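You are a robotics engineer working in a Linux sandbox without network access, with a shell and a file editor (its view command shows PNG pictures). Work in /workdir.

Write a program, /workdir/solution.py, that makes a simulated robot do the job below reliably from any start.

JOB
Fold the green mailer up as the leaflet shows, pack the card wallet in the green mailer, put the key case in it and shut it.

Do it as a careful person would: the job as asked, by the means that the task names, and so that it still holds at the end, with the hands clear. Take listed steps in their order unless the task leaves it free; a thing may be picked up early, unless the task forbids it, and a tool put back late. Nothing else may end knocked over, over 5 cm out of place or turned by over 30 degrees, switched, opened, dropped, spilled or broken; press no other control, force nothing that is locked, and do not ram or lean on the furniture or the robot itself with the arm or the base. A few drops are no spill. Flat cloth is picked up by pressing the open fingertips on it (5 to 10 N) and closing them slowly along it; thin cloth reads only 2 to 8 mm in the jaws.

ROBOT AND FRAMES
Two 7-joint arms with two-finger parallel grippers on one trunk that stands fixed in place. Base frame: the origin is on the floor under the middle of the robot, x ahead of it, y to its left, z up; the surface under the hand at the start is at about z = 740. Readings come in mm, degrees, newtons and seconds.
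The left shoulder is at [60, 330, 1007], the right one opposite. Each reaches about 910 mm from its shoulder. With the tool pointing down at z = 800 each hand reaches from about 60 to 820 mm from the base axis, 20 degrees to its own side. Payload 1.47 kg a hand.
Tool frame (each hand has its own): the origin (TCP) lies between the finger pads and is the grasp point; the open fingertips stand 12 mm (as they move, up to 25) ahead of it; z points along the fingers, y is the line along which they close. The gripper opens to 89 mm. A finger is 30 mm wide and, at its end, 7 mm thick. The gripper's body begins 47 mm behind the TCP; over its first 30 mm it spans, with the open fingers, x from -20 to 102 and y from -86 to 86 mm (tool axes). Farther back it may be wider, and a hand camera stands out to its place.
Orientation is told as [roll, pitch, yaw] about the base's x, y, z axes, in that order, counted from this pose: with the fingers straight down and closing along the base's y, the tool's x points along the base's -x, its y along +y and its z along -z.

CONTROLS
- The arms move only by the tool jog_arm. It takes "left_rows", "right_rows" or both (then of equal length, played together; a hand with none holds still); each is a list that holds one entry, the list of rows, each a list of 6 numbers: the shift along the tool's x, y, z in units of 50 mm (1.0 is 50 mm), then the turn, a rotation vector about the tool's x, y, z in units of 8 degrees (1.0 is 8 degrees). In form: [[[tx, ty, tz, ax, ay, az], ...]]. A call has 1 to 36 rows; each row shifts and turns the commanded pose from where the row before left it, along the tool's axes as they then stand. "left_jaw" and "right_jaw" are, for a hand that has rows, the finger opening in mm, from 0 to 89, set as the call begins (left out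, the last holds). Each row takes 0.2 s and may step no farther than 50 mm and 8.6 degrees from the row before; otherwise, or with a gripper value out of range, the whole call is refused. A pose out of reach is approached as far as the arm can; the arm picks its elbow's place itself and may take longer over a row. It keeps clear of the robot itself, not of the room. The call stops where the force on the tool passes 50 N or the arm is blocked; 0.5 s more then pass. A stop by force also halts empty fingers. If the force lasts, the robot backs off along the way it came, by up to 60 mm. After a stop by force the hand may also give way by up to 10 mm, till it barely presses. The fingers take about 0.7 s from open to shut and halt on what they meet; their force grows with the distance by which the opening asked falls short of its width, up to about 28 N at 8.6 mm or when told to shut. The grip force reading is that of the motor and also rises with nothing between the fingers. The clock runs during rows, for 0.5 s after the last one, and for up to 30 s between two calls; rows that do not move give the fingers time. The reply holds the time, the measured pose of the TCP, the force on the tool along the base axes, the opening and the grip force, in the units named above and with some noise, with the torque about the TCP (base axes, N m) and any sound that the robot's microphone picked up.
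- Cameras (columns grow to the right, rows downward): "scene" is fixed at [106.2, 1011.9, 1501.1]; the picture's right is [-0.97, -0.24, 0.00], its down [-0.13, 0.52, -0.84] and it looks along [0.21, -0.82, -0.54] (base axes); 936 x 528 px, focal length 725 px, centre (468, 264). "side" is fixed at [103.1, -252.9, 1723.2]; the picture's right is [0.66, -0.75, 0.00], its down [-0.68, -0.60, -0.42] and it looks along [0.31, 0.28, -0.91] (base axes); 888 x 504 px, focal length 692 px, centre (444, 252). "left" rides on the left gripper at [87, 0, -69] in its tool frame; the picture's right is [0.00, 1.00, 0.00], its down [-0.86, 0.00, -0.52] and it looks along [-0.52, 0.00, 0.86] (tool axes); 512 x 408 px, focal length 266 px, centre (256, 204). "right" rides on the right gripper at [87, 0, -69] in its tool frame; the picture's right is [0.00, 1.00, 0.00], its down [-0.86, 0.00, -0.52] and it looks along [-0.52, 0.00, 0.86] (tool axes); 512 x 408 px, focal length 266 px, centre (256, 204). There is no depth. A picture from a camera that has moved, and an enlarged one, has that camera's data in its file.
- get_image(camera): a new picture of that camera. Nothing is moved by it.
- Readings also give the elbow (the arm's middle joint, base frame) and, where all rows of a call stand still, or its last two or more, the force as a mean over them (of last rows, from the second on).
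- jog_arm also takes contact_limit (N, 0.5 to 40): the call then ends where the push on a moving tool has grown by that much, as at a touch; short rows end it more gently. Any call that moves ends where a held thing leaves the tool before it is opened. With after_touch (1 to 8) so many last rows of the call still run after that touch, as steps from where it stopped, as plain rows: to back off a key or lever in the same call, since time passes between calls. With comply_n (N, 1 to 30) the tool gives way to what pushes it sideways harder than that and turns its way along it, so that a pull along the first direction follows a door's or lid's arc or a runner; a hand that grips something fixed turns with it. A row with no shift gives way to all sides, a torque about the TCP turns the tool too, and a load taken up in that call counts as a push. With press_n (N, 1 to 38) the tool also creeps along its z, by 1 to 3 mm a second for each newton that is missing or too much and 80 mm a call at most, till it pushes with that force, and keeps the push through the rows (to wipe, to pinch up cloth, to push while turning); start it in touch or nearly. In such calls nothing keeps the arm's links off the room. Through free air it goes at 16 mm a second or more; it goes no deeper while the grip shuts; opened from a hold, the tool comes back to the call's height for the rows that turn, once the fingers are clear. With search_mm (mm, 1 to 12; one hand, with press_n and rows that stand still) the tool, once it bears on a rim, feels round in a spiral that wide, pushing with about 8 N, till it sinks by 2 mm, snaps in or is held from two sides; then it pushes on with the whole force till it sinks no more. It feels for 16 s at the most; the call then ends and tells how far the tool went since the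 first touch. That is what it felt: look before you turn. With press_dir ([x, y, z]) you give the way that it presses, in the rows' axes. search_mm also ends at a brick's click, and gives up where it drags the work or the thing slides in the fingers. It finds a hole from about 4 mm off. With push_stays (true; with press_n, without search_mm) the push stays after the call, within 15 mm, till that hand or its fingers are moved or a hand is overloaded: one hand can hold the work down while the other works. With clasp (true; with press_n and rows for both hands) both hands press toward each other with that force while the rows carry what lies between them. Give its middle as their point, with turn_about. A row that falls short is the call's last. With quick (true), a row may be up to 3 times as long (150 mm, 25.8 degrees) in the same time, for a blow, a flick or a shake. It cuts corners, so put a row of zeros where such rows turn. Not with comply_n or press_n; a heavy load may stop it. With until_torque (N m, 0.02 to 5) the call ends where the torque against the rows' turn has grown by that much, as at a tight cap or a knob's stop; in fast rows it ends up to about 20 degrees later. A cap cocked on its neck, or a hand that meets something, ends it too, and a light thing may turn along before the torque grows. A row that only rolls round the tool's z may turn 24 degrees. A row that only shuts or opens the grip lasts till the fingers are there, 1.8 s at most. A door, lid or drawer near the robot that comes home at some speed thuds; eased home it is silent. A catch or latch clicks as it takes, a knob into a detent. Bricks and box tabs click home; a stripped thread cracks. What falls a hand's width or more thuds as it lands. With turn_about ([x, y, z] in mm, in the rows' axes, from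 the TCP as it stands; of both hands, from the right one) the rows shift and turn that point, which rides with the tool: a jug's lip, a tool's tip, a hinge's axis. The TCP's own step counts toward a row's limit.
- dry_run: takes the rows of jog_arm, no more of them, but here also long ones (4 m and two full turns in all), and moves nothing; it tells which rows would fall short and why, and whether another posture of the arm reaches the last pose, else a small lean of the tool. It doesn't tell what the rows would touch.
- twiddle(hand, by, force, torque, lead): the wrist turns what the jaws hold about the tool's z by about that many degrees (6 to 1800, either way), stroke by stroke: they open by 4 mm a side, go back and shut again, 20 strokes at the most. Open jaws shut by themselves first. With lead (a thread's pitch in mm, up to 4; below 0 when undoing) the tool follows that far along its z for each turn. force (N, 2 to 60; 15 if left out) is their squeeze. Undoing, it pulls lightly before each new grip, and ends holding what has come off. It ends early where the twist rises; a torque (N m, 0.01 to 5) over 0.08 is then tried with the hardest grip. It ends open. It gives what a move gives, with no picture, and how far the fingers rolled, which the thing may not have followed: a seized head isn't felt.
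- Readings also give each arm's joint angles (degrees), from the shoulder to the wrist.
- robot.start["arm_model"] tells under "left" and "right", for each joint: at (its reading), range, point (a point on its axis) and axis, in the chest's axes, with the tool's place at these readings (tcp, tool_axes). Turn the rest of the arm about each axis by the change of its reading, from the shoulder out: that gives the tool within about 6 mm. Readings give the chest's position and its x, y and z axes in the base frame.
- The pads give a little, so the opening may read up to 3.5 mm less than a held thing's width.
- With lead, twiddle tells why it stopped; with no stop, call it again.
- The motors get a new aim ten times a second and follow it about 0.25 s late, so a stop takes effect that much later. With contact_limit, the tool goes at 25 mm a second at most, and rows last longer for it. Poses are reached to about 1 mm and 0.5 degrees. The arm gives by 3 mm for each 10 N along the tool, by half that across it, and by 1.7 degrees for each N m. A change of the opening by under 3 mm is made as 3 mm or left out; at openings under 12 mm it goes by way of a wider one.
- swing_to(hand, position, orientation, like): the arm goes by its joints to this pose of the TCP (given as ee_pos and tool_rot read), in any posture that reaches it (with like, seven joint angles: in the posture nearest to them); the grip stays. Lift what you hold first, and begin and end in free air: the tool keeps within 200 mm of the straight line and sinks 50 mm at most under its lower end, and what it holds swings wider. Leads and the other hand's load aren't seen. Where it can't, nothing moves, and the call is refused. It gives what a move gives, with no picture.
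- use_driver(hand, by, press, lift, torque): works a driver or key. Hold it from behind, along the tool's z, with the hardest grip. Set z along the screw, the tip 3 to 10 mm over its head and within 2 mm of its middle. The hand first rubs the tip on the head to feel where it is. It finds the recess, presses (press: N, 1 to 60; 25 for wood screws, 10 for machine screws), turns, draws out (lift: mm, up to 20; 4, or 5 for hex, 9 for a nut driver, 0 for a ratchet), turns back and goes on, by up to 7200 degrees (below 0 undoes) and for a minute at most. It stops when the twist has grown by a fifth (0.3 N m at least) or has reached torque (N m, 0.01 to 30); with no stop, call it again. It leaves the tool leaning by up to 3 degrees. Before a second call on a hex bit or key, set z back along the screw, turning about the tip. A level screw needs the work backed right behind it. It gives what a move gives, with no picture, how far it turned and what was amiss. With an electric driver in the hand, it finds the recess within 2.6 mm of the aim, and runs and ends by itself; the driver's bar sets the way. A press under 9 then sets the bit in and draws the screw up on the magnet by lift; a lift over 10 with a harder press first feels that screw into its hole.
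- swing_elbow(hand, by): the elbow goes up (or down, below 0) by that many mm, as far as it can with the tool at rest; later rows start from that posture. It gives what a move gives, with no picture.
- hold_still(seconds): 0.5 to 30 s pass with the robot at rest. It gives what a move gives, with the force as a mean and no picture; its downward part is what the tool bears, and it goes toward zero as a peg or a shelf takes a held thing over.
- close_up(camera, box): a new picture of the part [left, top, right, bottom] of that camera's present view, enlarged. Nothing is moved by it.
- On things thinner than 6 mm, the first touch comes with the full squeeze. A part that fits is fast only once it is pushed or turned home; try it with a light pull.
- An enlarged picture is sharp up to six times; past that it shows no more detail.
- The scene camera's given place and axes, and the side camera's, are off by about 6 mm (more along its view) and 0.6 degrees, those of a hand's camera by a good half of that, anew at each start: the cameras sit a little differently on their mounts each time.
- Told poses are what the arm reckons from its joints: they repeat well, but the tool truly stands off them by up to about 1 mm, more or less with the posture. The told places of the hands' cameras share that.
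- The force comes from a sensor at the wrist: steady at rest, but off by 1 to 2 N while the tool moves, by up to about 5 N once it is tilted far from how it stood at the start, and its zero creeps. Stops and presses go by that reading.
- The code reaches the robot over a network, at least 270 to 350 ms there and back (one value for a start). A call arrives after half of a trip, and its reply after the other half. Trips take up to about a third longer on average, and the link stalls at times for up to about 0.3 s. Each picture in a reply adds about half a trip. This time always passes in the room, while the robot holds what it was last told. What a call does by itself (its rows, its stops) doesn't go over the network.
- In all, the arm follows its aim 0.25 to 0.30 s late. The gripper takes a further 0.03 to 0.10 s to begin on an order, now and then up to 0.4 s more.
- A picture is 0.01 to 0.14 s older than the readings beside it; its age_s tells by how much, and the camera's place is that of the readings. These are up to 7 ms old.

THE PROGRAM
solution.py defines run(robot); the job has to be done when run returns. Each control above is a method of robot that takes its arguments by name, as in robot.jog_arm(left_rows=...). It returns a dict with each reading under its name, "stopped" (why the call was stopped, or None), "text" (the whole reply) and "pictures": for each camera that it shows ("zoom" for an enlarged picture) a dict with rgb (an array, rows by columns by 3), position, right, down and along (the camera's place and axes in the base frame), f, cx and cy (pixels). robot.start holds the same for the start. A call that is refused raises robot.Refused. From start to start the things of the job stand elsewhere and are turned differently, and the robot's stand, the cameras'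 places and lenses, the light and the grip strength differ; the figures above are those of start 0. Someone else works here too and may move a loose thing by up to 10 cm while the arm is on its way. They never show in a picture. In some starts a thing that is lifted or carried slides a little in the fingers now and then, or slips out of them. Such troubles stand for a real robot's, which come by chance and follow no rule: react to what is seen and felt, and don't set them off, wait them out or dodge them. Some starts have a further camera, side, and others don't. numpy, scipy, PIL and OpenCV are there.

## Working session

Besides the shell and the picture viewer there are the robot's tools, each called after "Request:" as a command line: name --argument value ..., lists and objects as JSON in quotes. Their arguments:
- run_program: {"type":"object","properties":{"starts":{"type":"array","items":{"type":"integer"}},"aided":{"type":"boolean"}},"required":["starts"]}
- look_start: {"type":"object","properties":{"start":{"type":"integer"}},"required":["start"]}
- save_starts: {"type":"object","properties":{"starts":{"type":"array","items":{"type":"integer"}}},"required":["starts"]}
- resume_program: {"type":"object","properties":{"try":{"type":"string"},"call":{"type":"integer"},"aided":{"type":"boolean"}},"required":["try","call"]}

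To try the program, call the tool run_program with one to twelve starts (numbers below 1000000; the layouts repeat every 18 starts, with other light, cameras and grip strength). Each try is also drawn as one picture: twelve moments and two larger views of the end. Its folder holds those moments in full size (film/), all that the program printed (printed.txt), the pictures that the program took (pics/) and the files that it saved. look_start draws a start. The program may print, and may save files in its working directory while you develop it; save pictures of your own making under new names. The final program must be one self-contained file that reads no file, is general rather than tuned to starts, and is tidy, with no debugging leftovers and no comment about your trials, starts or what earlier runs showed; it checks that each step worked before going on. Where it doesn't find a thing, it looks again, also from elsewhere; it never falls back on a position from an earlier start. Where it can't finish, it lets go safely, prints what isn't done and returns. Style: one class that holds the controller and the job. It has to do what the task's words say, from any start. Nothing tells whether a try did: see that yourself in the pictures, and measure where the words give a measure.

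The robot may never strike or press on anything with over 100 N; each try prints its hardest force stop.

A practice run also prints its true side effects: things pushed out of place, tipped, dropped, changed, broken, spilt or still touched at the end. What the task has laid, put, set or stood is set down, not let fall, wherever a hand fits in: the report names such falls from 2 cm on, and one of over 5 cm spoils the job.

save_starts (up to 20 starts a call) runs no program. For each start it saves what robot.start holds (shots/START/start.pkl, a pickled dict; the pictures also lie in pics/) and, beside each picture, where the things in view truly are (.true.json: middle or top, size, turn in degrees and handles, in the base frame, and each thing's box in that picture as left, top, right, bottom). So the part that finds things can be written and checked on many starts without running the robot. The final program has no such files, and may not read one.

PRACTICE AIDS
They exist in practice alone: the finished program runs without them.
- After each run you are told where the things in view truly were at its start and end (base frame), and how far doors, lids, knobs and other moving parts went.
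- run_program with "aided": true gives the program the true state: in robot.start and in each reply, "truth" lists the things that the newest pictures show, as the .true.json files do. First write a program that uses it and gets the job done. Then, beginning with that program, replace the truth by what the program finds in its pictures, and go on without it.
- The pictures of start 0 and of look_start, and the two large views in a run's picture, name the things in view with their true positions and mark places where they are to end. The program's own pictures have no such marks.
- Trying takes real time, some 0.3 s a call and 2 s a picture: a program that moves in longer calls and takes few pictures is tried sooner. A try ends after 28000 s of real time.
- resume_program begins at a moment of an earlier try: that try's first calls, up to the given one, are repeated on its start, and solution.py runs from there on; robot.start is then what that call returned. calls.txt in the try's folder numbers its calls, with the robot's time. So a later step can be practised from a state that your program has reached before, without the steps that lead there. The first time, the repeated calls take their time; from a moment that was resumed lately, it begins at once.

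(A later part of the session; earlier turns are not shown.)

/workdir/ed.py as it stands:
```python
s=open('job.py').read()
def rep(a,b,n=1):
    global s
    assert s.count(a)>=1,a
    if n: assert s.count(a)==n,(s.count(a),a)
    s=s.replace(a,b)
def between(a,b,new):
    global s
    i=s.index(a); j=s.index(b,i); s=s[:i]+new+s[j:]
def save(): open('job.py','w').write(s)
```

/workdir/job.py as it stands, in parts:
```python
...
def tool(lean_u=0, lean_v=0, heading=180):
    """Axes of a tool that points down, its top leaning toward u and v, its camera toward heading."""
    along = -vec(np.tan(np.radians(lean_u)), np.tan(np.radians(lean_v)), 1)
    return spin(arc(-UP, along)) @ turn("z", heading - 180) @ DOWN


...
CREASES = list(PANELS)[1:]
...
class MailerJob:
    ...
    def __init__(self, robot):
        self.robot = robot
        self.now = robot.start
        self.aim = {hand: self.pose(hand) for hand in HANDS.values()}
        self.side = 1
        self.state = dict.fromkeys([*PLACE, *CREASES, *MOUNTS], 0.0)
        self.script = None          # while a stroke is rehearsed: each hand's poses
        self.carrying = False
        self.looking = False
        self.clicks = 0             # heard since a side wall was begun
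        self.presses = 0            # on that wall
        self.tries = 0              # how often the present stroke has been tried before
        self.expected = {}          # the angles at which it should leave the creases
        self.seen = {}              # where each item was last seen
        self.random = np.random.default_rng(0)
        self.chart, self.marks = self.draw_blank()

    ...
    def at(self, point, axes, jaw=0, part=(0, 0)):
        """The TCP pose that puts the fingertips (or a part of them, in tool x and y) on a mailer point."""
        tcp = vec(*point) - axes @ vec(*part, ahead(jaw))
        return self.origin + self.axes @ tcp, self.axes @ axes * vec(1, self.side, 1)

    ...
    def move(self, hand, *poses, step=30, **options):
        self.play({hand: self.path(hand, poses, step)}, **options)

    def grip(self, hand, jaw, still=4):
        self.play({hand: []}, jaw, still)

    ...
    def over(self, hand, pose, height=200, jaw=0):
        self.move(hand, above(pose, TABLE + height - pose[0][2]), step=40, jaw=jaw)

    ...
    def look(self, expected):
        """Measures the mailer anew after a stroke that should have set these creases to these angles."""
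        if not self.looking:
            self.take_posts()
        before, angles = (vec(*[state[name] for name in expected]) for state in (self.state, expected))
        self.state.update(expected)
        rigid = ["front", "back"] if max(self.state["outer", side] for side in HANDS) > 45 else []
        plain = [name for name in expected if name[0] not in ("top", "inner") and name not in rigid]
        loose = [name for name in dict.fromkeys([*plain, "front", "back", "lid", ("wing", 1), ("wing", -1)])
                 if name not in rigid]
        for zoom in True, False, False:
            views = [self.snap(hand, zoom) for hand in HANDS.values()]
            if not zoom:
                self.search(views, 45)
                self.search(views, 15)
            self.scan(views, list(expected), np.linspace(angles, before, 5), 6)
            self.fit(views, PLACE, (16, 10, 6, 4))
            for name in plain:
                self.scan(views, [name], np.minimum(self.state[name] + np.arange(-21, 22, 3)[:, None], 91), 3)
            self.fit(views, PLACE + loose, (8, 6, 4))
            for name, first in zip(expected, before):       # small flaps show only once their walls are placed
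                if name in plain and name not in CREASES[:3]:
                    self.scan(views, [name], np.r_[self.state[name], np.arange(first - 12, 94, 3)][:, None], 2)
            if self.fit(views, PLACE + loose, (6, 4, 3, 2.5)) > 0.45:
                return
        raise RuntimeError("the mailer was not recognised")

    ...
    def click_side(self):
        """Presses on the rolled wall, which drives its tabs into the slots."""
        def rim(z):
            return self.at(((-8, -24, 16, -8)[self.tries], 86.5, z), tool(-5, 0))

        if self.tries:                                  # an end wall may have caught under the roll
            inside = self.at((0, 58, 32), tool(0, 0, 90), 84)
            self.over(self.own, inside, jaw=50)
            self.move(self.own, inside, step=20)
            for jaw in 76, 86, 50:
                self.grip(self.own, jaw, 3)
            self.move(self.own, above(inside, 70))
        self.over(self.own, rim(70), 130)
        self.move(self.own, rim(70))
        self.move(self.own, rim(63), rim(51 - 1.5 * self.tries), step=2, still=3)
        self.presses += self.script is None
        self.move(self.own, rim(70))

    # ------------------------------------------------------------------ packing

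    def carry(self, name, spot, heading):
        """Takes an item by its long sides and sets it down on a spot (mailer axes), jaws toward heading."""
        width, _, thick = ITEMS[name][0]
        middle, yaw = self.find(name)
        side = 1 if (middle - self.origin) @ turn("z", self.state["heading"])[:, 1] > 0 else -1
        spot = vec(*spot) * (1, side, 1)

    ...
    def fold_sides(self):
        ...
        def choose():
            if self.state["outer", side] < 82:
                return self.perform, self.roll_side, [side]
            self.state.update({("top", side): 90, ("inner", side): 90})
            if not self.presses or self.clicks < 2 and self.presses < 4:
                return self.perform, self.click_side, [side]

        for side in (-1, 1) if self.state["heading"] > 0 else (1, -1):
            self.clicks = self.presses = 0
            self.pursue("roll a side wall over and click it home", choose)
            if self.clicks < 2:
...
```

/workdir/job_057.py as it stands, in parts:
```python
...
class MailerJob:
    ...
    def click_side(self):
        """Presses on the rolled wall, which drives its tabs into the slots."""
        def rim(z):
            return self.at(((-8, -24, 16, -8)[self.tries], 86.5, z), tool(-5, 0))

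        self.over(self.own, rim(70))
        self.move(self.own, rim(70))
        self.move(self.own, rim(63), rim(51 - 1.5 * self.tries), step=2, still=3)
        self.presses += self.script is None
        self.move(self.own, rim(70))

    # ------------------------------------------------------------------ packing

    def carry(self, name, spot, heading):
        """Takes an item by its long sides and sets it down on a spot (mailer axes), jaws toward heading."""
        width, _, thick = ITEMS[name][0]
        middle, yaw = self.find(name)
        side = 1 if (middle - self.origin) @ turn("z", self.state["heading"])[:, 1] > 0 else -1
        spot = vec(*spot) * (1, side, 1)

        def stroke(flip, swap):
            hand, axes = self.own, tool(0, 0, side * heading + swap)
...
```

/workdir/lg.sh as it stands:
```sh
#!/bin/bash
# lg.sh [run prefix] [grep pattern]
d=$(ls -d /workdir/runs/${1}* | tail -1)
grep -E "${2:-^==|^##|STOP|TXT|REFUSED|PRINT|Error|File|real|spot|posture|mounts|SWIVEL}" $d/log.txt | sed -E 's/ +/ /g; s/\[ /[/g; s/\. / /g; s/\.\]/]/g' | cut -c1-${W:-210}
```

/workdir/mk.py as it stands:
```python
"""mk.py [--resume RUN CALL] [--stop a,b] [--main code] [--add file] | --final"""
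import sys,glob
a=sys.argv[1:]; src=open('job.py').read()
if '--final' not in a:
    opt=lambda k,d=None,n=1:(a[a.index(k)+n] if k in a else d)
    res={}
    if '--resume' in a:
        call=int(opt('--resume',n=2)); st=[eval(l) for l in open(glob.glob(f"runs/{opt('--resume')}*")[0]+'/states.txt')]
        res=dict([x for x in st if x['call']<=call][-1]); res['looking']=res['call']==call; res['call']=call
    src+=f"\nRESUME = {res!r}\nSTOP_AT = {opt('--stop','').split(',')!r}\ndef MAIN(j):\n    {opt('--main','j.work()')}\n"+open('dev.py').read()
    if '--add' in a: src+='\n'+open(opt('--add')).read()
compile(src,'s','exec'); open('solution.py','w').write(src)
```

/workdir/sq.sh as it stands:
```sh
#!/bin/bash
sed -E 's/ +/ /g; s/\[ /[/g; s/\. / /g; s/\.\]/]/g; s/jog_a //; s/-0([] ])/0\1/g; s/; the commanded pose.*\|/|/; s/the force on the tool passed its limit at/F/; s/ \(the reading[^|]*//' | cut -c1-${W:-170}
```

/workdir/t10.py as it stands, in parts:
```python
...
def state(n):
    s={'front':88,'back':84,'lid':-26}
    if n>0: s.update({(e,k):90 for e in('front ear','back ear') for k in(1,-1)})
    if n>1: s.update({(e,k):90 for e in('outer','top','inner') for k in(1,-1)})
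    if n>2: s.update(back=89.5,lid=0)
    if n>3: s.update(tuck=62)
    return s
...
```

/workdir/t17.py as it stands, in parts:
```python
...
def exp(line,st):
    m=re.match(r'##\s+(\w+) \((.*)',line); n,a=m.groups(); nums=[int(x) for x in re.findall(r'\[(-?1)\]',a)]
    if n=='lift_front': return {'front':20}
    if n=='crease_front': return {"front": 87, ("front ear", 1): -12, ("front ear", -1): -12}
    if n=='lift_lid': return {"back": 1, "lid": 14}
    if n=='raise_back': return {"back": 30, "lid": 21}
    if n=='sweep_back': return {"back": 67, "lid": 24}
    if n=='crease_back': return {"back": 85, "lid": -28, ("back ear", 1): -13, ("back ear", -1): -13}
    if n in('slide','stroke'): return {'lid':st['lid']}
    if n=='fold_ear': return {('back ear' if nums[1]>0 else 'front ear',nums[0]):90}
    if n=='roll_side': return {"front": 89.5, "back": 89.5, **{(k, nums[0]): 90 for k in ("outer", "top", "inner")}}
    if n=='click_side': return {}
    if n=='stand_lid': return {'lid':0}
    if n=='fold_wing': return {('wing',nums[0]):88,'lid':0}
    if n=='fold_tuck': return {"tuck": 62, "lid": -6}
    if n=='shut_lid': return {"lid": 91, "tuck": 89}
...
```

```bash
cd /workdir && cat runs/058_start24/log.txt | W=190 ./sq.sh; ls runs/058_start24/pics
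```

```text
## click_side ([-1],)
287 swing t842 r[0.2 160.3 275 ]F[0 0 1]w24 | B86 F92 box[432 -20]0
288 t844 r[-0.3 58.6 177 ]F[0 0 0]w50 | box[432 -20]0
289 t847 r[-1.1 58.9 23 ]F[0 0 0]w50 | box[432 -20]0
290 t848 r[-1.1 58.8 29.5]F[0 0 0]w76 | box[432 -20]0
291 t850 r[-1.1 58.8 33 ]F[0 0 0]w86 | box[432 -20]0
292 t852 r[-1.1 58.9 23.4]F[0 0 0]w50 | box[432 -20]0
293 t853 r[-0.7 58.3 93.4]F[0 0 0]w50 | box[432 -20]0
294 t857 r[-24.4 86.3 105.4]F[0 0 0]w0 | box[432 -20]0
295 t858 r[-25 86.9 70.1]F[0 0 0]w0 | box[432 -20]0
296 t862 r[-25.3 87.1 49.8]F[0 0 0]w0 | box[432 -20]0
297 t863 r[-24.7 86.7 70.3]F[0 -1 0]w0 | box[432 -20]0
298 t865 r[-24.4 159.8 276 ]F[0 0 0]w0 | box[432 -20]0
299 swing t869 l[6.5 -140.5 312.9]F[0 0 1]w24 | box[432 -20]0
300 swing t873 r[6 140.4 313.3]F[0 -1 0]w0 | box[432 -20]0
301 hold_ t874 | box[432 -20]0
== look @301: [0 0 0] err[-432 -20 0] F0/92 B0/86 L0/-34 lfe0/90 lbe0/89 rfe0/90 rbe0/90 ro0/90 rt0/69 ri0/109 share0.00
Traceback (most recent call last):
 File "solution.py", line 1367, in run
 try: MAIN(j)
 ~~~~^^^
 File "solution.py", line 1265, in MAIN
 j.side=-1; j.clicks=j.presses=0; j.tries=1; j.perform(j.click_side,[-1]); j.withdraw(); j.look({})
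 ~~~~~~^^^^
 File "solution.py", line 1347, in look
 try: super().look(e)
 ~~~~~~~~~~~~^^^
 File "solution.py", line 669, in look
 views = [self.snap(hand, zoom) for hand in HANDS.values()]
 ~~~~~~~~~^^^^^^^^^^^^
 File "solution.py", line 487, in snap
 whole = self.robot.start["pictures"][camera]
 ~~~~~~~~~~~~~~~~~~~~~~~~~~~~^^^^^^^^
KeyError: 'left'

real 27 from 18:19:32
336_zoom.json
336_zoom.png
```

```bash
cd /workdir && python3 mk.py --resume 057_start24 286 --main "j.survey(); j.side=-1; j.clicks=j.presses=0; j.tries=1; j.perform(j.click_side,[-1]); j.withdraw(); j.look({})"
```

```text
(no output)
```

Request:
resume_program --try "057_start24" --call 286 --aided true

```text
start 24: the program ran to its end; ended at 883 s after 20 calls; force stops 0; side effects: none; picture: runs/059_start24/film.png
truly, at the start (base frame, mm): green mailer middle [318.0, -7.0, 741.0], turned -86.0 degrees; card wallet middle [538.0, 250.0, 748.0], turned -118.0 degrees; green mailer inside top [322.0, -7.0, 743.0], turned -86.0 degrees; key case middle [476.0, -215.0, 748.0], turned 104.0 degrees; green mailer right lid wing middle [489.0, -97.0, 741.0], turned to 0.0 degrees (shut 90.0, open 0.0); green mailer right back ear middle [406.0, -113.0, 741.0], turned to 0.0 degrees (shut 90.0, open 0.0); green mailer left back ear middle [392.0, 109.0, 741.0], turned to 0.0 degrees (shut 90.0, open 0.0); green mailer right inner wall middle [330.0, -191.0, 741.0], turned to 0.0 degrees (shut 90.0, open 0.0); green mailer left lid wing middle [476.0, 104.0, 741.0], turned to 0.0 degrees (shut 90.0, open 0.0); green mailer right wall top middle [328.0, -159.0, 741.0], turned to 0.0 degrees (shut 90.0, open 0.0); green mailer left inner wall middle [306.0, 177.0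, 741.0], turned to 0.0 degrees (shut 90.0, open 0.0); green mailer left wall top middle [308.0, 145.0, 741.0], turned to 0.0 degrees (shut 90.0, open 0.0); green mailer left outer wall middle [310.0, 113.0, 741.0], turned to -0.0 degrees (shut 90.0, open 0.0); green mailer right outer wall middle [325.0, -127.0, 741.0], turned to -0.0 degrees (shut 90.0, open 0.0); mailer leaflet middle [740.0, -72.0, 873.0], turned -102.0 degrees; thread reel middle [510.0, 365.0, 764.0], turned -90.0 degrees
truly, at the end (base frame, mm): green mailer middle [427.0, -16.0, 741.0], turned -87.0 degrees; card wallet middle [538.0, 250.0, 748.0], turned -118.0 degrees; green mailer inside top [431.0, -16.0, 743.0], turned -87.0 degrees; key case middle [429.0, -285.0, 748.0], turned 103.0 degrees; green mailer tuck flap middle [569.0, -9.0, 901.0], turned to 1.0 degrees (shut 90.0, open 0.0); green mailer right lid wing middle [526.0, -112.0, 840.0], turned to -1.4 degrees (shut 90.0, open 0.0); green mailer left lid wing middle [516.0, 89.0, 840.0], turned to -0.8 degrees (shut 90.0, open 0.0); green mailer right inner wall middle [432.0, -114.0, 802.0], turned to 63.5 degrees (shut 90.0, open 0.0); green mailer lid middle [520.0, -11.0, 840.0], turned to -32.4 degrees (shut 90.0, open 0.0); green mailer right wall top middle [434.0, -142.0, 790.0], turned to 48.5 degrees (shut 90.0, open 0.0); green mailer right back ear middle [465.0, -102.0, 772.0], turned to 88.7 degrees (shut 90.0, open 0.0); green mailer right front ear middle [399.0, -105.0, 771.0], turned to 89.5 degrees (shut 90.0, open 0.0); green mailer right outer wall middle [433.0, -125.0, 764.0], turned to 51.6 degrees (shut 90.0, open 0.0); green mailer left back ear middle [456.0, 73.0, 772.0], turned to 89.0 degrees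 (shut 90.0, open 0.0); green mailer left front ear middle [390.0, 69.0, 771.0], turned to 90.2 degrees (shut 90.0, open 0.0); green mailer back wall middle [484.0, -13.0, 770.0], turned to 83.5 degrees (shut 90.0, open 0.0)
truly, parts that move: green mailer right lid wing turns from 90 (shut) to 0 (open) degrees: 0 at the start, -1.4 to 0 on the way, -1.4 at the end; green mailer right back ear turns from 90 (shut) to 0 (open) degrees: 0 at the start, 0 to 135.7 on the way, 88.7 at the end; green mailer left back ear turns from 90 (shut) to 0 (open) degrees: 0 at the start, 0 to 89.3 on the way, 89 at the end; green mailer right inner wall turns from 90 (shut) to 0 (open) degrees: 0 at the start, 0 to 109.2 on the way, 63.5 at the end; green mailer left lid wing turns from 90 (shut) to 0 (open) degrees: 0 at the start, -0.8 to 0 on the way, -0.8 at the end; green mailer right wall top turns from 90 (shut) to 0 (open) degrees: 0 at the start, 0 to 69.4 on the way, 48.5 at the end; green mailer left inner wall turns from 90 (shut) to 0 (open) degrees: 0 at the start, 0 to 0.9 on the way, 0.9 at the end; green mailer left wall top turns from 90 (shut) to 0 (open) degrees: 0 at the start, 0 to 1.1 on the way, 1.1 at the end
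```

```bash
cd /workdir && cat runs/059_start24/log.txt | W=190 ./sq.sh; ls runs/059_start24/film
```

```text
## click_side ([-1],)
289 swing t844 r[-0.5 159.7 275.4]F[0 0 0]w24 | F92 B86
290 t847 r[0 59.2 177.5]F[0 0 0]w50 |
291 t850 r[-0.1 59 23.5]F[0 0 0]w50 |
292 t852 r[0.9 58.3 29.5]F[0 0 0]w76 |
293 t854 r[0.9 58.2 33.3]F[0 -1 1]w86 | rt65 ri84 ro88 F85 B81 box[-1 8]1
294 t856 r[0.1 59.1 23.7]F[0 -1 1]w50 | rt67 ri83 box[-2 14]-0
295 t857 r[-0.5 58.5 93.2]F[0 0 0]w50 | rt54 ri60 ro52 rbe85 box[-2 18]1
296 t865 r[-22.2 86 104.8]F[0 0 0]w0 | box[-2 18]1
297 t867 r[-23.9 87 105.5]F[0 -1 0]w0 | box[-2 18]1
298 t868 r[-24.1 87.2 69.6]F[0 -1 0]w0 | box[-2 18]1
 MOVED mailer [-1 -15 0]
299 t872 r[-22.2 83 56.8]F[0 -4 12]w0 | rt41 ri76 ro72 rbe136 B90 box[-3 33]3
300 t873 r[-24.8 87.1 69.8]F[0 0 0]w0 | rt48 ri64 ro52 rbe90 B84 box[-5 35]3
301 t876 r[-24.1 160 275.8]F[0 0 0]w0 | box[-5 35]3
302 swing t878 l[6.7 -140.5 312.1]F[1 0 1]w24 | box[-5 35]3
303 swing t881 r[5.8 140.4 312.3]F[0 0 0]w0 | box[-5 35]3
304 hold_ t882 | box[-5 35]3
305 close t0 | rfe90 box[-5 35]3
306 close t0 | box[-5 35]3
== look @306: [426.5 -17.3 3 ] err[-0.5 -1.3 0 ] F87/85 B86/84 L-35/-32 lfe92 lbe89 rfe91 rbe88 rw-4/-1 ro88/52 rt68/48 ri68/64 share0.67
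real 39 from 18:22:48
00_836s.png
01_836s.png
02_836s.png
03_881s.png
04_881s.png
05_881s.png
06_881s.png
07_881s.png
08_881s.png
09_883s.png
10_883s.png
11_883s.png
```

```bash
cd /workdir && cat > e1.py <<'E'
exec(open('ed.py').read())
between('''        if self.tries:                                  # an end wall''','''    # ------------------------------------------------------------------ packing''','''        self.over(self.own, rim(70))
        self.move(self.own, rim(70))
        self.move(self.own, rim(63), rim(51 - 1.5 * self.tries), step=2, still=3)
        self.move(self.own, rim(70))
        return {("outer", self.side): 90}

    def free_side(self):
        """Spreads the front and the back wall, in case the roll has caught on top of one of them."""
        inside = self.at((0, 58, 32), tool(0, 0, 90), 84)
        self.over(self.own, inside, jaw=50)
        self.move(self.own, inside, step=20)
        for jaw in 76, 86, 50:
            self.grip(self.own, jaw, 3)
        return {("outer", self.side): 52, ("top", self.side): 52, ("inner", self.side): 62}

''')
rep('''        self.presses = 0            # on that wall
''','')
rep('''            if not self.presses or self.clicks < 2 and self.presses < 4:
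                return self.perform, self.click_side, [side]

        for side in (-1, 1) if self.state["heading"] > 0 else (1, -1):
            self.clicks = self.presses = 0
''','''            if left == strokes or left and self.clicks < 2:
                return self.perform, left.pop(0), [side]

        strokes = [self.click_side, self.free_side, self.click_side] * 2
        for side in (-1, 1) if self.state["heading"] > 0 else (1, -1):
            self.clicks, left = 0, list(strokes)
''')
rep("np.arange(first - 12, 94, 3)]","np.arange(-21, 94, 3)]")
rep('''            for name, first in zip(expected, before):       # small flaps show only once their walls are placed
                if name in plain and name not in CREASES[:3]:''','''            for name in plain:                          # small flaps show only once their walls are placed
                if name not in ("front", "back", "lid"):''')
save()
E
python3 e1.py; sed -i "s/if n=='click_side': return {}/if n=='click_side': return {('outer',nums[0]):90}/" t17.py; export OMP_NUM_THREADS=1 OPENBLAS_NUM_THREADS=1; (python3 t17.py 057_start19 057_start20 057_start24 057_start25 057_start30 057_start33 057_start36 053_start14 > /tmp/t17.out 2>&1 &) ; python3 mk.py --resume 057_start24 286 --main "j.survey(); j.state['heading']=0.3; j.fold_sides()"
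```

```text
(no output)
```

Request:
resume_program --try "057_start24" --call 286 --aided true

```text
start 24: the program ran to its end; ended at 1095 s after 114 calls; force stops 0; side effects: none; picture: runs/060_start24/film.png
truly, at the start (base frame, mm): green mailer middle [318.0, -7.0, 741.0], turned -86.0 degrees; card wallet middle [538.0, 250.0, 748.0], turned -118.0 degrees; green mailer inside top [322.0, -7.0, 743.0], turned -86.0 degrees; key case middle [476.0, -215.0, 748.0], turned 104.0 degrees; green mailer right lid wing middle [489.0, -97.0, 741.0], turned to 0.0 degrees (shut 90.0, open 0.0); green mailer right back ear middle [406.0, -113.0, 741.0], turned to 0.0 degrees (shut 90.0, open 0.0); green mailer left back ear middle [392.0, 109.0, 741.0], turned to 0.0 degrees (shut 90.0, open 0.0); green mailer right inner wall middle [330.0, -191.0, 741.0], turned to 0.0 degrees (shut 90.0, open 0.0); green mailer left lid wing middle [476.0, 104.0, 741.0], turned to 0.0 degrees (shut 90.0, open 0.0); green mailer right wall top middle [328.0, -159.0, 741.0], turned to 0.0 degrees (shut 90.0, open 0.0); green mailer left inner wall middle [306.0, 177.0, 741.0], turned to 0.0 degrees (shut 90.0, open 0.0); green mailer left wall top middle [308.0, 145.0, 741.0], turned to 0.0 degrees (shut 90.0, open 0.0); green mailer left outer wall middle [310.0, 113.0, 741.0], turned to -0.0 degrees (shut 90.0, open 0.0); green mailer right outer wall middle [325.0, -127.0, 741.0], turned to -0.0 degrees (shut 90.0, open 0.0); mailer leaflet middle [740.0, -72.0, 873.0], turned -102.0 degrees; thread reel middle [510.0, 365.0, 764.0], turned -90.0 degrees
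truly, at the end (base frame, mm): green mailer middle [428.0, 1.0, 741.0], turned -88.0 degrees; card wallet middle [538.0, 250.0, 748.0], turned -118.0 degrees; green mailer inside top [432.0, 1.0, 743.0], turned -88.0 degrees; key case middle [429.0, -285.0, 748.0], turned 103.0 degrees; green mailer left lid wing middle [509.0, 104.0, 844.0], turned to -0.7 degrees (shut 90.0, open 0.0); green mailer tuck flap middle [555.0, 5.0, 908.0], turned to 1.0 degrees (shut 90.0, open 0.0); green mailer right lid wing middle [516.0, -97.0, 843.0], turned to -1.4 degrees (shut 90.0, open 0.0); green mailer left wall top middle [425.0, 89.0, 799.0], turned to 92.8 degrees (shut 90.0, open 0.0); green mailer right wall top middle [431.0, -87.0, 800.0], turned to 85.7 degrees (shut 90.0, open 0.0); green mailer lid middle [512.0, 4.0, 843.0], turned to -32.8 degrees (shut 90.0, open 0.0); green mailer left outer wall middle [425.0, 92.0, 771.0], turned to 89.5 degrees (shut 90.0, open 0.0); green mailer right outer wall middle [431.0, -90.0, 771.0], turned to 89.6 degrees (shut 90.0, open 0.0); green mailer right inner wall middle [431.0, -83.0, 772.0], turned to 94.6 degrees (shut 90.0, open 0.0); green mailer left inner wall middle [425.0, 85.0, 771.0], turned to 86.5 degrees (shut 90.0, open 0.0); green mailer left back ear middle [456.0, 90.0, 769.0], turned to 89.5 degrees (shut 90.0, open 0.0); green mailer right front ear middle [400.0, -88.0, 769.0], turned to 89.5 degrees (shut 90.0, open 0.0)
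truly, parts that move: green mailer right lid wing turns from 90 (shut) to 0 (open) degrees: 0 at the start, -1.4 to 0 on the way, -1.4 at the end; green mailer right back ear turns from 90 (shut) to 0 (open) degrees: 0 at the start, 0 to 90.1 on the way, 89.5 at the end; green mailer left back ear turns from 90 (shut) to 0 (open) degrees: 0 at the start, 0 to 90.7 on the way, 89.5 at the end; green mailer right inner wall turns from 90 (shut) to 0 (open) degrees: 0 at the start, 0 to 109.2 on the way, 94.6 at the end; green mailer left lid wing turns from 90 (shut) to 0 (open) degrees: 0 at the start, -0.8 to 0 on the way, -0.7 at the end; green mailer right wall top turns from 90 (shut) to 0 (open) degrees: 0 at the start, 0 to 86 on the way, 85.7 at the end; green mailer left inner wall turns from 90 (shut) to 0 (open) degrees: 0 at the start, 0 to 109.9 on the way, 86.5 at the end; green mailer left wall top turns from 90 (shut) to 0 (open) degrees: 0 at the start, 0 to 99.4 on the way, 92.8 at the end
```

```bash
cd /workdir && W=200 ./lg.sh 060; python3 rolls.py 060; cat /tmp/t17.out
```

```text
## click_side ([-1],)
== look @299: [433 19.5 0.5] err[0 -0.5 0.5] F87/92 B86 L-35/-34 lfe92 lbe89 lw-2 rfe91 rbe88 ro88/90 rt90/70 ri90/109 share0.71
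## free_side ([-1],)
== look @311: [429.6 0.6 0.6] err[0.6 -1.4 0.6] F87 B86/82 L-38/-33 lfe92 lbe89 lw-3/-1 rfe91 rbe88/86 rw-5/-1 ro52 rt52 ri62 share0.63
## roll_side ([-1],)
== look @344: [433.6 -0.9 2.2] err[3.6 -1.9 1.2] F89 B89/84 L-37/-33 lfe92/90 lbe89 lw-7/-1 rfe91 rbe88 ro88 rt80/77 ri83/102 share0.54
## click_side ([-1],)
348 jog_a t982 r[-23.1 85.4 62 ]F[-7 3 23]w0 TXT heard: click, click | rt86 ri95 B87 box[-3 -2]-1
== look @355: [431.4 -1 1.5] err[1.4 -1 0.5] F89 B89 L-33 lfe92/90 lbe89 lw-2 rfe91 rbe88 ro88 rt90/86 ri90/94 share0.60
 spot card wallet left [537.6 248.2 748 ] (array([-0.4, -1.8, 0 ]), np.float32(0.4))
 spot key case left [430.7 -292.4 748 ] (array([1.7, -7.4, 0 ]), np.float32(1.0))
## roll_side ([1],)
== look @387: [432.2 -1.9 2.2] err[3.2 -1.9 0.2] F90 B90 L-33 lfe92/90 lbe89 lo88/90 lt90/79 li90/101 rfe91 rbe88 rw3/-1 ro88 rt90/86 ri90/95 share0.60
## click_side ([1],)
391 jog_a t1082 l[-7.2 84.6 60.8]F[-6 3 19]w0 TXT heard: click, click | lt94 li86 box[-3 2]-0
== look @398: [431.3 -0.9 2.6] err[3.3 -1.9 0.6] F90 B90 L-30/-33 lfe92/90 lbe89 lo88/90 lt90/93 li90/86 rfe91 rbe88 rw4/-1 ro88 rt90/86 ri90/95 share0.57
 spot card wallet left [537.5 248.2 748 ] (array([-0.5, -1.8, 0 ]), np.float32(0.4))
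 spot key case left [430.9 -292.2 748 ] (array([1.9, -7.2, 0 ]), np.float32(1.0))
real 309 from 18:24:22
24 clic r FNoneBNone: 0/0f24
24 roll r F86B82: 6:F88B84 8:F88B84 11:F90B85f10 14:53/61f0 15:53/61f0 20:76/94f0
24 clic r F88B84: 86/95f23**
24 roll l F88B87: 6:F88B87 8:F88B87 11:F88B87f0 14:5/4f1 15:5/4f1 20:88/76f2
057_start19 n19 1.2s minshare 0.48

057_start20 n25 1.1s minshare 0.62

057_start24 n27 1.2s minshare 0.55
  @360 roll_side B90/84 L-39/-34  [ 2.6 -0.4 -0.7] sh0.59
057_start25 n27 1.2s minshare 0.53

057_start30 n22 2.1s minshare 0.60

057_start33 n22 2.3s minshare 0.57
  @354 stand_lid   [ 4.4 -0.9  0.9] sh0.66
  @373 fold_wing   [ 3.7 -0.3  1.5] sh0.65
057_start36 n22 3.5s minshare 0.68
  @236 roll_side L-43/-37  [ 1.2 -0.  -0.1] sh0.70
053_start14 n21 3.8s minshare 0.56
```

```bash
cd /workdir && for s in 20 24 25 30 33 36; do echo $s; W=260 ./lg.sh 057_start$s '^==|^##' | tail -11 | grep -B1 -A0 '^##' | grep '^==' | sed -E 's/.*(err\[[^]]*\]).*( L[-0-9/]*)( T[-0-9/]*)?.*/\1\2\3/' | tr '\n' ' '; echo; done
```

```text
20
err[0.5 -2.2 -0.5] L-38 err[0.4 -1.4 -0.3] L7/5 == look @419: [441.6 -3.1 -1.2] err[0.6 -1.1 -0.2] F90 B90 lfe93/90 lbe89 lw0/-16 lo89 lt90/92 li90/88 rfe90 rbe89 rw90 ro89 rt90 ri90 share0.74 == look @439: [443.8 -3.3 -1.4] err[-0.2 -1.3 -0.4] F90 B90 lfe93/90 lbe89 lw91 lo89 lt90/92 li90/88 rfe90 rbe89 rw90 ro89 rt90 ri90 share0.83 err[-0.4 -1.8 0.2] L-5 T61/63 
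24
err[0.5 -1 -0.3] L-37/-35 err[0.5 -0.2 0.5] L7/4 == look @450: [442 18.8 1.6] err[1 -0.2 -0.4] F90/91 B90 lfe92/90 lbe89 lw0/-12 lo89 lt90 li90 rfe91 rbe88 rw90 ro88/90 rt90/77 ri90/102 share0.62 == look @469: [445.1 18.4 1.8] err[0.1 -0.6 -0.2] F90/91 B90 lfe92/90 lbe89 lw89 lo89 lt90 li90 rfe91 rbe88 rw90 ro88/90 rt90/77 ri90/102 share0.73 err[0.5 -0.8 -0.2] L-5 T61 
25
err[0.1 1 0.8] L-33 err[-1.3 1 0.5] L6/4 == look @469: [444.4 -5.4 2.9] err[-1.6 1.6 -0.1] F90 B90 lfe93/90 lbe86/90 lw0/-10 lo90 lt90 li90 rfe91/90 rbe88/90 rw91 ro88/90 rt90/88 ri90 share0.58 == look @488: [444.9 -5.4 3 ] err[-2.1 0.6 0 ] F90 B90 lfe93/90 lbe86/90 lw89 lo90 lt90 li90 rfe91/90 rbe88/90 rw91 ro88/90 rt90/88 ri90 share0.66 err[-1.3 0.6 0.4] L-7 T61 
30
err[1.1 -1.4 -0.1] L-34 err[2.6 -1.6 0.1] L7/4 == look @369: [447.5 -20.6 -3.3] err[2.5 -1.6 -0.3] F90 B90 lfe92/90 lbe89 lw0/-13 lo89 lt90/92 li90/88 rfe87/90 rbe88 rw90 ro90 rt90 ri90 share0.60 == look @388: [448.4 -20.6 -2.8] err[0.4 -1.6 0.2] F90 B90 lfe92/90 lbe89 lw92 lo89 lt90/92 li90/88 rfe87/90 rbe88 rw90 ro90 rt90 ri90 share0.71 err[1.5 -1.4 -0.2] L-5 T60/62 
33
err[0.7 -1 0.8] L-36 err[4.5 -0.9 0.6] L8/4 == look @373: [457.1 -54.2 4.2] err[4.1 -0.2 1.2] F90 B90 lfe91 lbe87/90 lw0/-11 lo90 lt90 li90 rfe89 rbe88/90 rw92 ro89 rt90/88 ri90 share0.60 == look @392: [456.6 -55.3 4.8] err[-0.4 -0.3 -0.2] F90 B90 lfe91 lbe87/90 lw90/92 lo90 lt90 li90 rfe89 rbe88/90 rw92 ro89 rt90/88 ri90 share0.75 err[0.1 -0.3 -0.1] L-6 T63 
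36
err[0.8 0.1 -0.4] L-37 err[1 0.8 -0.7] L7/4 == look @369: [453.2 -22.8 -0.1] err[1.2 0.2 -0.1] F90 B90 lfe90 lbe88 lw0/-14 lo90 lt90 li90 rfe91 rbe86/90 rw89/91 ro91 rt90 ri90/88 share0.66 == look @388: [454.3 -22.8 -0.1] err[0.3 0.2 -0.1] F90 B90 lfe90 lbe88 lw89/91 lo90 lt90 li90 rfe91 rbe86/90 rw89/91 ro91 rt90 ri90/88 share0.73 err[0.3 -0.2 -0.2] L-5 T63 
```

```bash
cd /workdir && python3 mk.py && cp job.py job_061.py && python3 mock.py 1 17 | cut -c1-300
```

```text
1 t1067 calls389 cpu26 | slide+1: ->[442. -88.  -3.] | stroke+1: card0('lid', array([-0.,  0., 29.])) at[132. 200.] | stroke-1: card wallet:3 at[  -6. -265.]
done: the mailer is folded, packed and shut
done: the mailer is folded, packed and shut
17 t1141 calls427 cpu27 | stroke+1: at[250. 145.] | stroke+1: at[  0. 175.] | slide+1: ->[458.  34.   5.] | fold_ear+1: fold5 | stroke+1: card0('lid', array([-0., -0., 29.])) at[152. 224.] | stroke-1: card wallet:3 at[  62. -287.]
```

Request:
run_program --starts '[37,39,40,41,44,45,46,47,50,52,53]' --aided true

```text
start 37: the program ran to its end; ended at 957 s after 376 calls; force stops 0; side effects: card wallet was let fall 3 cm into its place; picture: runs/061_start37/film.png
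truly, at the start (base frame, mm): green mailer middle [362.0, -48.0, 741.0], turned -117.0 degrees; card wallet middle [584.0, 105.0, 748.0], turned 68.0 degrees; green mailer inside top [366.0, -50.0, 743.0], turned -117.0 degrees; key case middle [422.0, -352.0, 748.0], turned 87.0 degrees; green mailer right lid wing middle [464.0, -213.0, 741.0], turned to 0.0 degrees (shut 90.0, open 0.0); green mailer left outer wall middle [417.0, 59.0, 741.0], turned to -0.0 degrees (shut 90.0, open 0.0); green mailer left front ear middle [340.0, 88.0, 741.0], turned to -0.0 degrees (shut 90.0, open 0.0); green mailer left wall top middle [431.0, 88.0, 741.0], turned to 0.0 degrees (shut 90.0, open 0.0); green mailer right back ear middle [385.0, -184.0, 741.0], turned to 0.0 degrees (shut 90.0, open 0.0); green mailer left inner wall middle [446.0, 116.0, 741.0], turned to 0.0 degrees (shut 90.0, open 0.0); green mailer left back ear middle [485.0, 14.0, 741.0], turned to 0.0 degrees (shut 90.0, open 0.0); green mailer right inner wall middle [279.0, -212.0, 741.0], turned to 0.0 degrees (shut 90.0, open 0.0); green mailer front wall middle [288.0, -11.0, 741.0], turned to 0.0 degrees (shut 90.0, open 0.0); green mailer right wall top middle [293.0, -184.0, 741.0], turned to 0.0 degrees (shut 90.0, open 0.0); green mailer right outer wall middle [308.0, -155.0, 741.0], turned to -0.0 degrees (shut 90.0, open 0.0); green mailer back wall middle [436.0, -86.0, 741.0], turned to -0.0 degrees (shut 90.0, open 0.0)
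truly, at the end (base frame, mm): green mailer middle [430.0, -86.0, 741.0], turned -88.0 degrees; card wallet middle [421.0, -39.0, 779.0], turned -178.0 degrees; green mailer inside top [434.0, -86.0, 743.0], turned -88.0 degrees; key case middle [422.0, -352.0, 748.0], turned 87.0 degrees; green mailer left lid wing middle [517.0, 17.0, 838.0], turned to -12.9 degrees (shut 90.0, open 0.0); green mailer tuck flap middle [564.0, -81.0, 902.0], turned to 1.0 degrees (shut 90.0, open 0.0); green mailer right lid wing middle [526.0, -182.0, 837.0], turned to -18.5 degrees (shut 90.0, open 0.0); green mailer left wall top middle [426.0, 1.0, 800.0], turned to 88.8 degrees (shut 90.0, open 0.0); green mailer right wall top middle [433.0, -174.0, 800.0], turned to 87.8 degrees (shut 90.0, open 0.0); green mailer lid middle [517.0, -83.0, 841.0], turned to -37.1 degrees (shut 90.0, open 0.0); green mailer left outer wall middle [426.0, 5.0, 771.0], turned to 89.5 degrees (shut 90.0, open 0.0); green mailer right outer wall middle [433.0, -177.0, 771.0], turned to 89.5 degrees (shut 90.0, open 0.0); green mailer left inner wall middle [426.0, -3.0, 771.0], turned to 90.5 degrees (shut 90.0, open 0.0); green mailer right inner wall middle [433.0, -170.0, 771.0], turned to 91.5 degrees (shut 90.0, open 0.0); green mailer left back ear middle [457.0, 2.0, 769.0], turned to 89.5 degrees (shut 90.0, open 0.0); green mailer right back ear middle [464.0, -173.0, 769.0], turned to 89.5 degrees (shut 90.0, open 0.0)
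truly, parts that move: green mailer right lid wing turns from 90 (shut) to 0 (open) degrees: 0 at the start, -23.2 to 13.2 on the way, -18.5 at the end; green mailer left outer wall turns from 90 (shut) to 0 (open) degrees: -0 at the start, -0 to 90.4 on the way, 89.5 at the end; green mailer left front ear turns from 90 (shut) to 0 (open) degrees: -0 at the start, -27.9 to 154.2 on the way, 89.5 at the end; green mailer left wall top turns from 90 (shut) to 0 (open) degrees: 0 at the start, -0.4 to 99.6 on the way, 88.8 at the end; green mailer right back ear turns from 90 (shut) to 0 (open) degrees: 0 at the start, -47.2 to 152.4 on the way, 89.5 at the end; green mailer left inner wall turns from 90 (shut) to 0 (open) degrees: 0 at the start, 0 to 98.7 on the way, 90.5 at the end; green mailer left back ear turns from 90 (shut) to 0 (open) degrees: 0 at the start, -47.2 to 148.1 on the way, 89.5 at the end; green mailer right inner wall turns from 90 (shut) to 0 (open) degrees: 0 at the start, 0 to 108.9 on the way, 91.5 at the end
while trying to pack the card wallet: stopped in row 13 (left hand): the held thing left the tool; the commanded pose is now the measured one
while trying to pack the card wallet: the card wallet was not found
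while trying to pack the card wallet: the card wallet was not found
while trying to pack the card wallet: the card wallet was not found
could not pack the card wallet; not done: packing the card wallet and the key case, shutting the mailer

start 39: the program ran to its end; ended at 1286 s after 444 calls; force stops 0; side effects: none; picture: runs/061_start39/film.png
truly, at the start (base frame, mm): green mailer middle [373.0, -58.0, 741.0], turned -68.0 degrees; card wallet middle [485.0, 215.0, 748.0], turned -97.0 degrees; green mailer inside top [376.0, -56.0, 743.0], turned -68.0 degrees; key case middle [608.0, -229.0, 748.0], turned -134.0 degrees; green mailer left lid wing middle [489.0, 97.0, 741.0], turned to 0.0 degrees (shut 90.0, open 0.0); green mailer left back ear middle [407.0, 76.0, 741.0], turned to 0.0 degrees (shut 90.0, open 0.0); green mailer right inner wall middle [441.0, -229.0, 741.0], turned to 0.0 degrees (shut 90.0, open 0.0); leather jaw cover middle [465.0, 325.0, 751.0], turned -102.0 degrees; green mailer right wall top middle [429.0, -199.0, 741.0], turned to 0.0 degrees (shut 90.0, open 0.0); green mailer left inner wall middle [304.0, 113.0, 741.0], turned to 0.0 degrees (shut 90.0, open 0.0); green mailer right front ear middle [338.0, -191.0, 741.0], turned to -0.0 degrees (shut 90.0, open 0.0); green mailer right outer wall middle [417.0, -169.0, 741.0], turned to -0.0 degrees (shut 90.0, open 0.0); green mailer left wall top middle [316.0, 84.0, 741.0], turned to 0.0 degrees (shut 90.0, open 0.0); pin knob middle [380.0, 328.0, 749.0], turned 90.0 degrees; thread reel middle [560.0, 315.0, 764.0], turned -90.0 degrees; green mailer left outer wall middle [328.0, 54.0, 741.0], turned to -0.0 degrees (shut 90.0, open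 0.0)
truly, at the end (base frame, mm): green mailer middle [450.0, -37.0, 741.0], turned -96.0 degrees; card wallet middle [448.0, -34.0, 751.0], turned 173.0 degrees; green mailer inside top [454.0, -38.0, 743.0], turned -96.0 degrees; key case middle [450.0, -43.0, 767.0], turned 175.0 degrees; green mailer left wall top middle [460.0, 50.0, 800.0], turned to 85.7 degrees (shut 90.0, open 0.0); green mailer right wall top middle [441.0, -124.0, 800.0], turned to 88.7 degrees (shut 90.0, open 0.0); green mailer left lid wing middle [459.0, 42.0, 776.0], turned to 90.1 degrees (shut 90.0, open 0.0); green mailer right lid wing middle [442.0, -116.0, 776.0], turned to 89.8 degrees (shut 90.0, open 0.0); green mailer left outer wall middle [460.0, 53.0, 771.0], turned to 89.5 degrees (shut 90.0, open 0.0); green mailer right outer wall middle [441.0, -128.0, 771.0], turned to 89.5 degrees (shut 90.0, open 0.0); green mailer left inner wall middle [459.0, 46.0, 772.0], turned to 93.6 degrees (shut 90.0, open 0.0); green mailer right inner wall middle [441.0, -121.0, 771.0], turned to 90.6 degrees (shut 90.0, open 0.0); green mailer right back ear middle [471.0, -127.0, 769.0], turned to 89.5 degrees (shut 90.0, open 0.0); green mailer left front ear middle [429.0, 53.0, 769.0], turned to 89.5 degrees (shut 90.0, open 0.0); green mailer left back ear middle [489.0, 47.0, 769.0], turned to 89.5 degrees (shut 90.0, open 0.0); green mailer lid middle [451.0, -37.0, 797.0], turned to 91.2 degrees (shut 90.0, open 0.0)
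truly, parts that move: green mailer left lid wing turns from 90 (shut) to 0 (open) degrees: 0 at the start, -26.8 to 153 on the way, 90.1 at the end; green mailer left back ear turns from 90 (shut) to 0 (open) degrees: 0 at the start, -37.7 to 146.9 on the way, 89.5 at the end; green mailer right inner wall turns from 90 (shut) to 0 (open) degrees: 0 at the start, 0 to 107.8 on the way, 90.6 at the end; green mailer right wall top turns from 90 (shut) to 0 (open) degrees: 0 at the start, -0.3 to 99.3 on the way, 88.7 at the end; green mailer left inner wall turns from 90 (shut) to 0 (open) degrees: 0 at the start, 0 to 109.1 on the way, 93.6 at the end; green mailer right front ear turns from 90 (shut) to 0 (open) degrees: -0 at the start, -28.5 to 153.5 on the way, 89.5 at the end; green mailer right outer wall turns from 90 (shut) to 0 (open) degrees: -0 at the start, -0 to 90.4 on the way, 89.5 at the end; green mailer left wall top turns from 90 (shut) to 0 (open) degrees: 0 at the start, 0 to 92 on the way, 85.7 at the end
done: the mailer is folded, packed and shut

start 40: the program ran to its end; ended at 1254 s after 446 calls; force stops 0; side effects: none; picture: runs/061_start40/film.png
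truly, at the start (base frame, mm): green mailer middle [361.0, 86.0, 741.0], turned -121.0 degrees; card wallet middle [323.0, 343.0, 748.0], turned -179.0 degrees; green mailer inside top [364.0, 84.0, 743.0], turned -121.0 degrees; key case middle [548.0, -201.0, 748.0], turned -126.0 degrees; green mailer left inner wall middle [456.0, 244.0, 741.0], turned to 0.0 degrees (shut 90.0, open 0.0); green mailer left wall top middle [439.0, 217.0, 741.0], turned to 0.0 degrees (shut 90.0, open 0.0); green mailer left outer wall middle [423.0, 189.0, 741.0], turned to -0.0 degrees (shut 90.0, open 0.0); green mailer left front ear middle [348.0, 223.0, 741.0], turned to -0.0 degrees (shut 90.0, open 0.0); leather jaw cover middle [465.0, 425.0, 751.0], turned -102.0 degrees; pin knob middle [380.0, 428.0, 749.0], turned 90.0 degrees; thread reel middle [560.0, 415.0, 764.0], turned -90.0 degrees; green mailer left back ear middle [488.0, 139.0, 741.0], turned to 0.0 degrees (shut 90.0, open 0.0); green mailer right back ear middle [374.0, -51.0, 741.0], turned to 0.0 degrees (shut 90.0, open 0.0); green mailer right lid wing middle [450.0, -85.0, 741.0], turned to 0.0 degrees (shut 90.0, open 0.0); green mailer right wall top middle [282.0, -45.0, 741.0], turned to 0.0 degrees (shut 90.0, open 0.0); green mailer right outer wall middle [299.0, -17.0, 741.0], turned to -0.0 degrees (shut 90.0, open 0.0)
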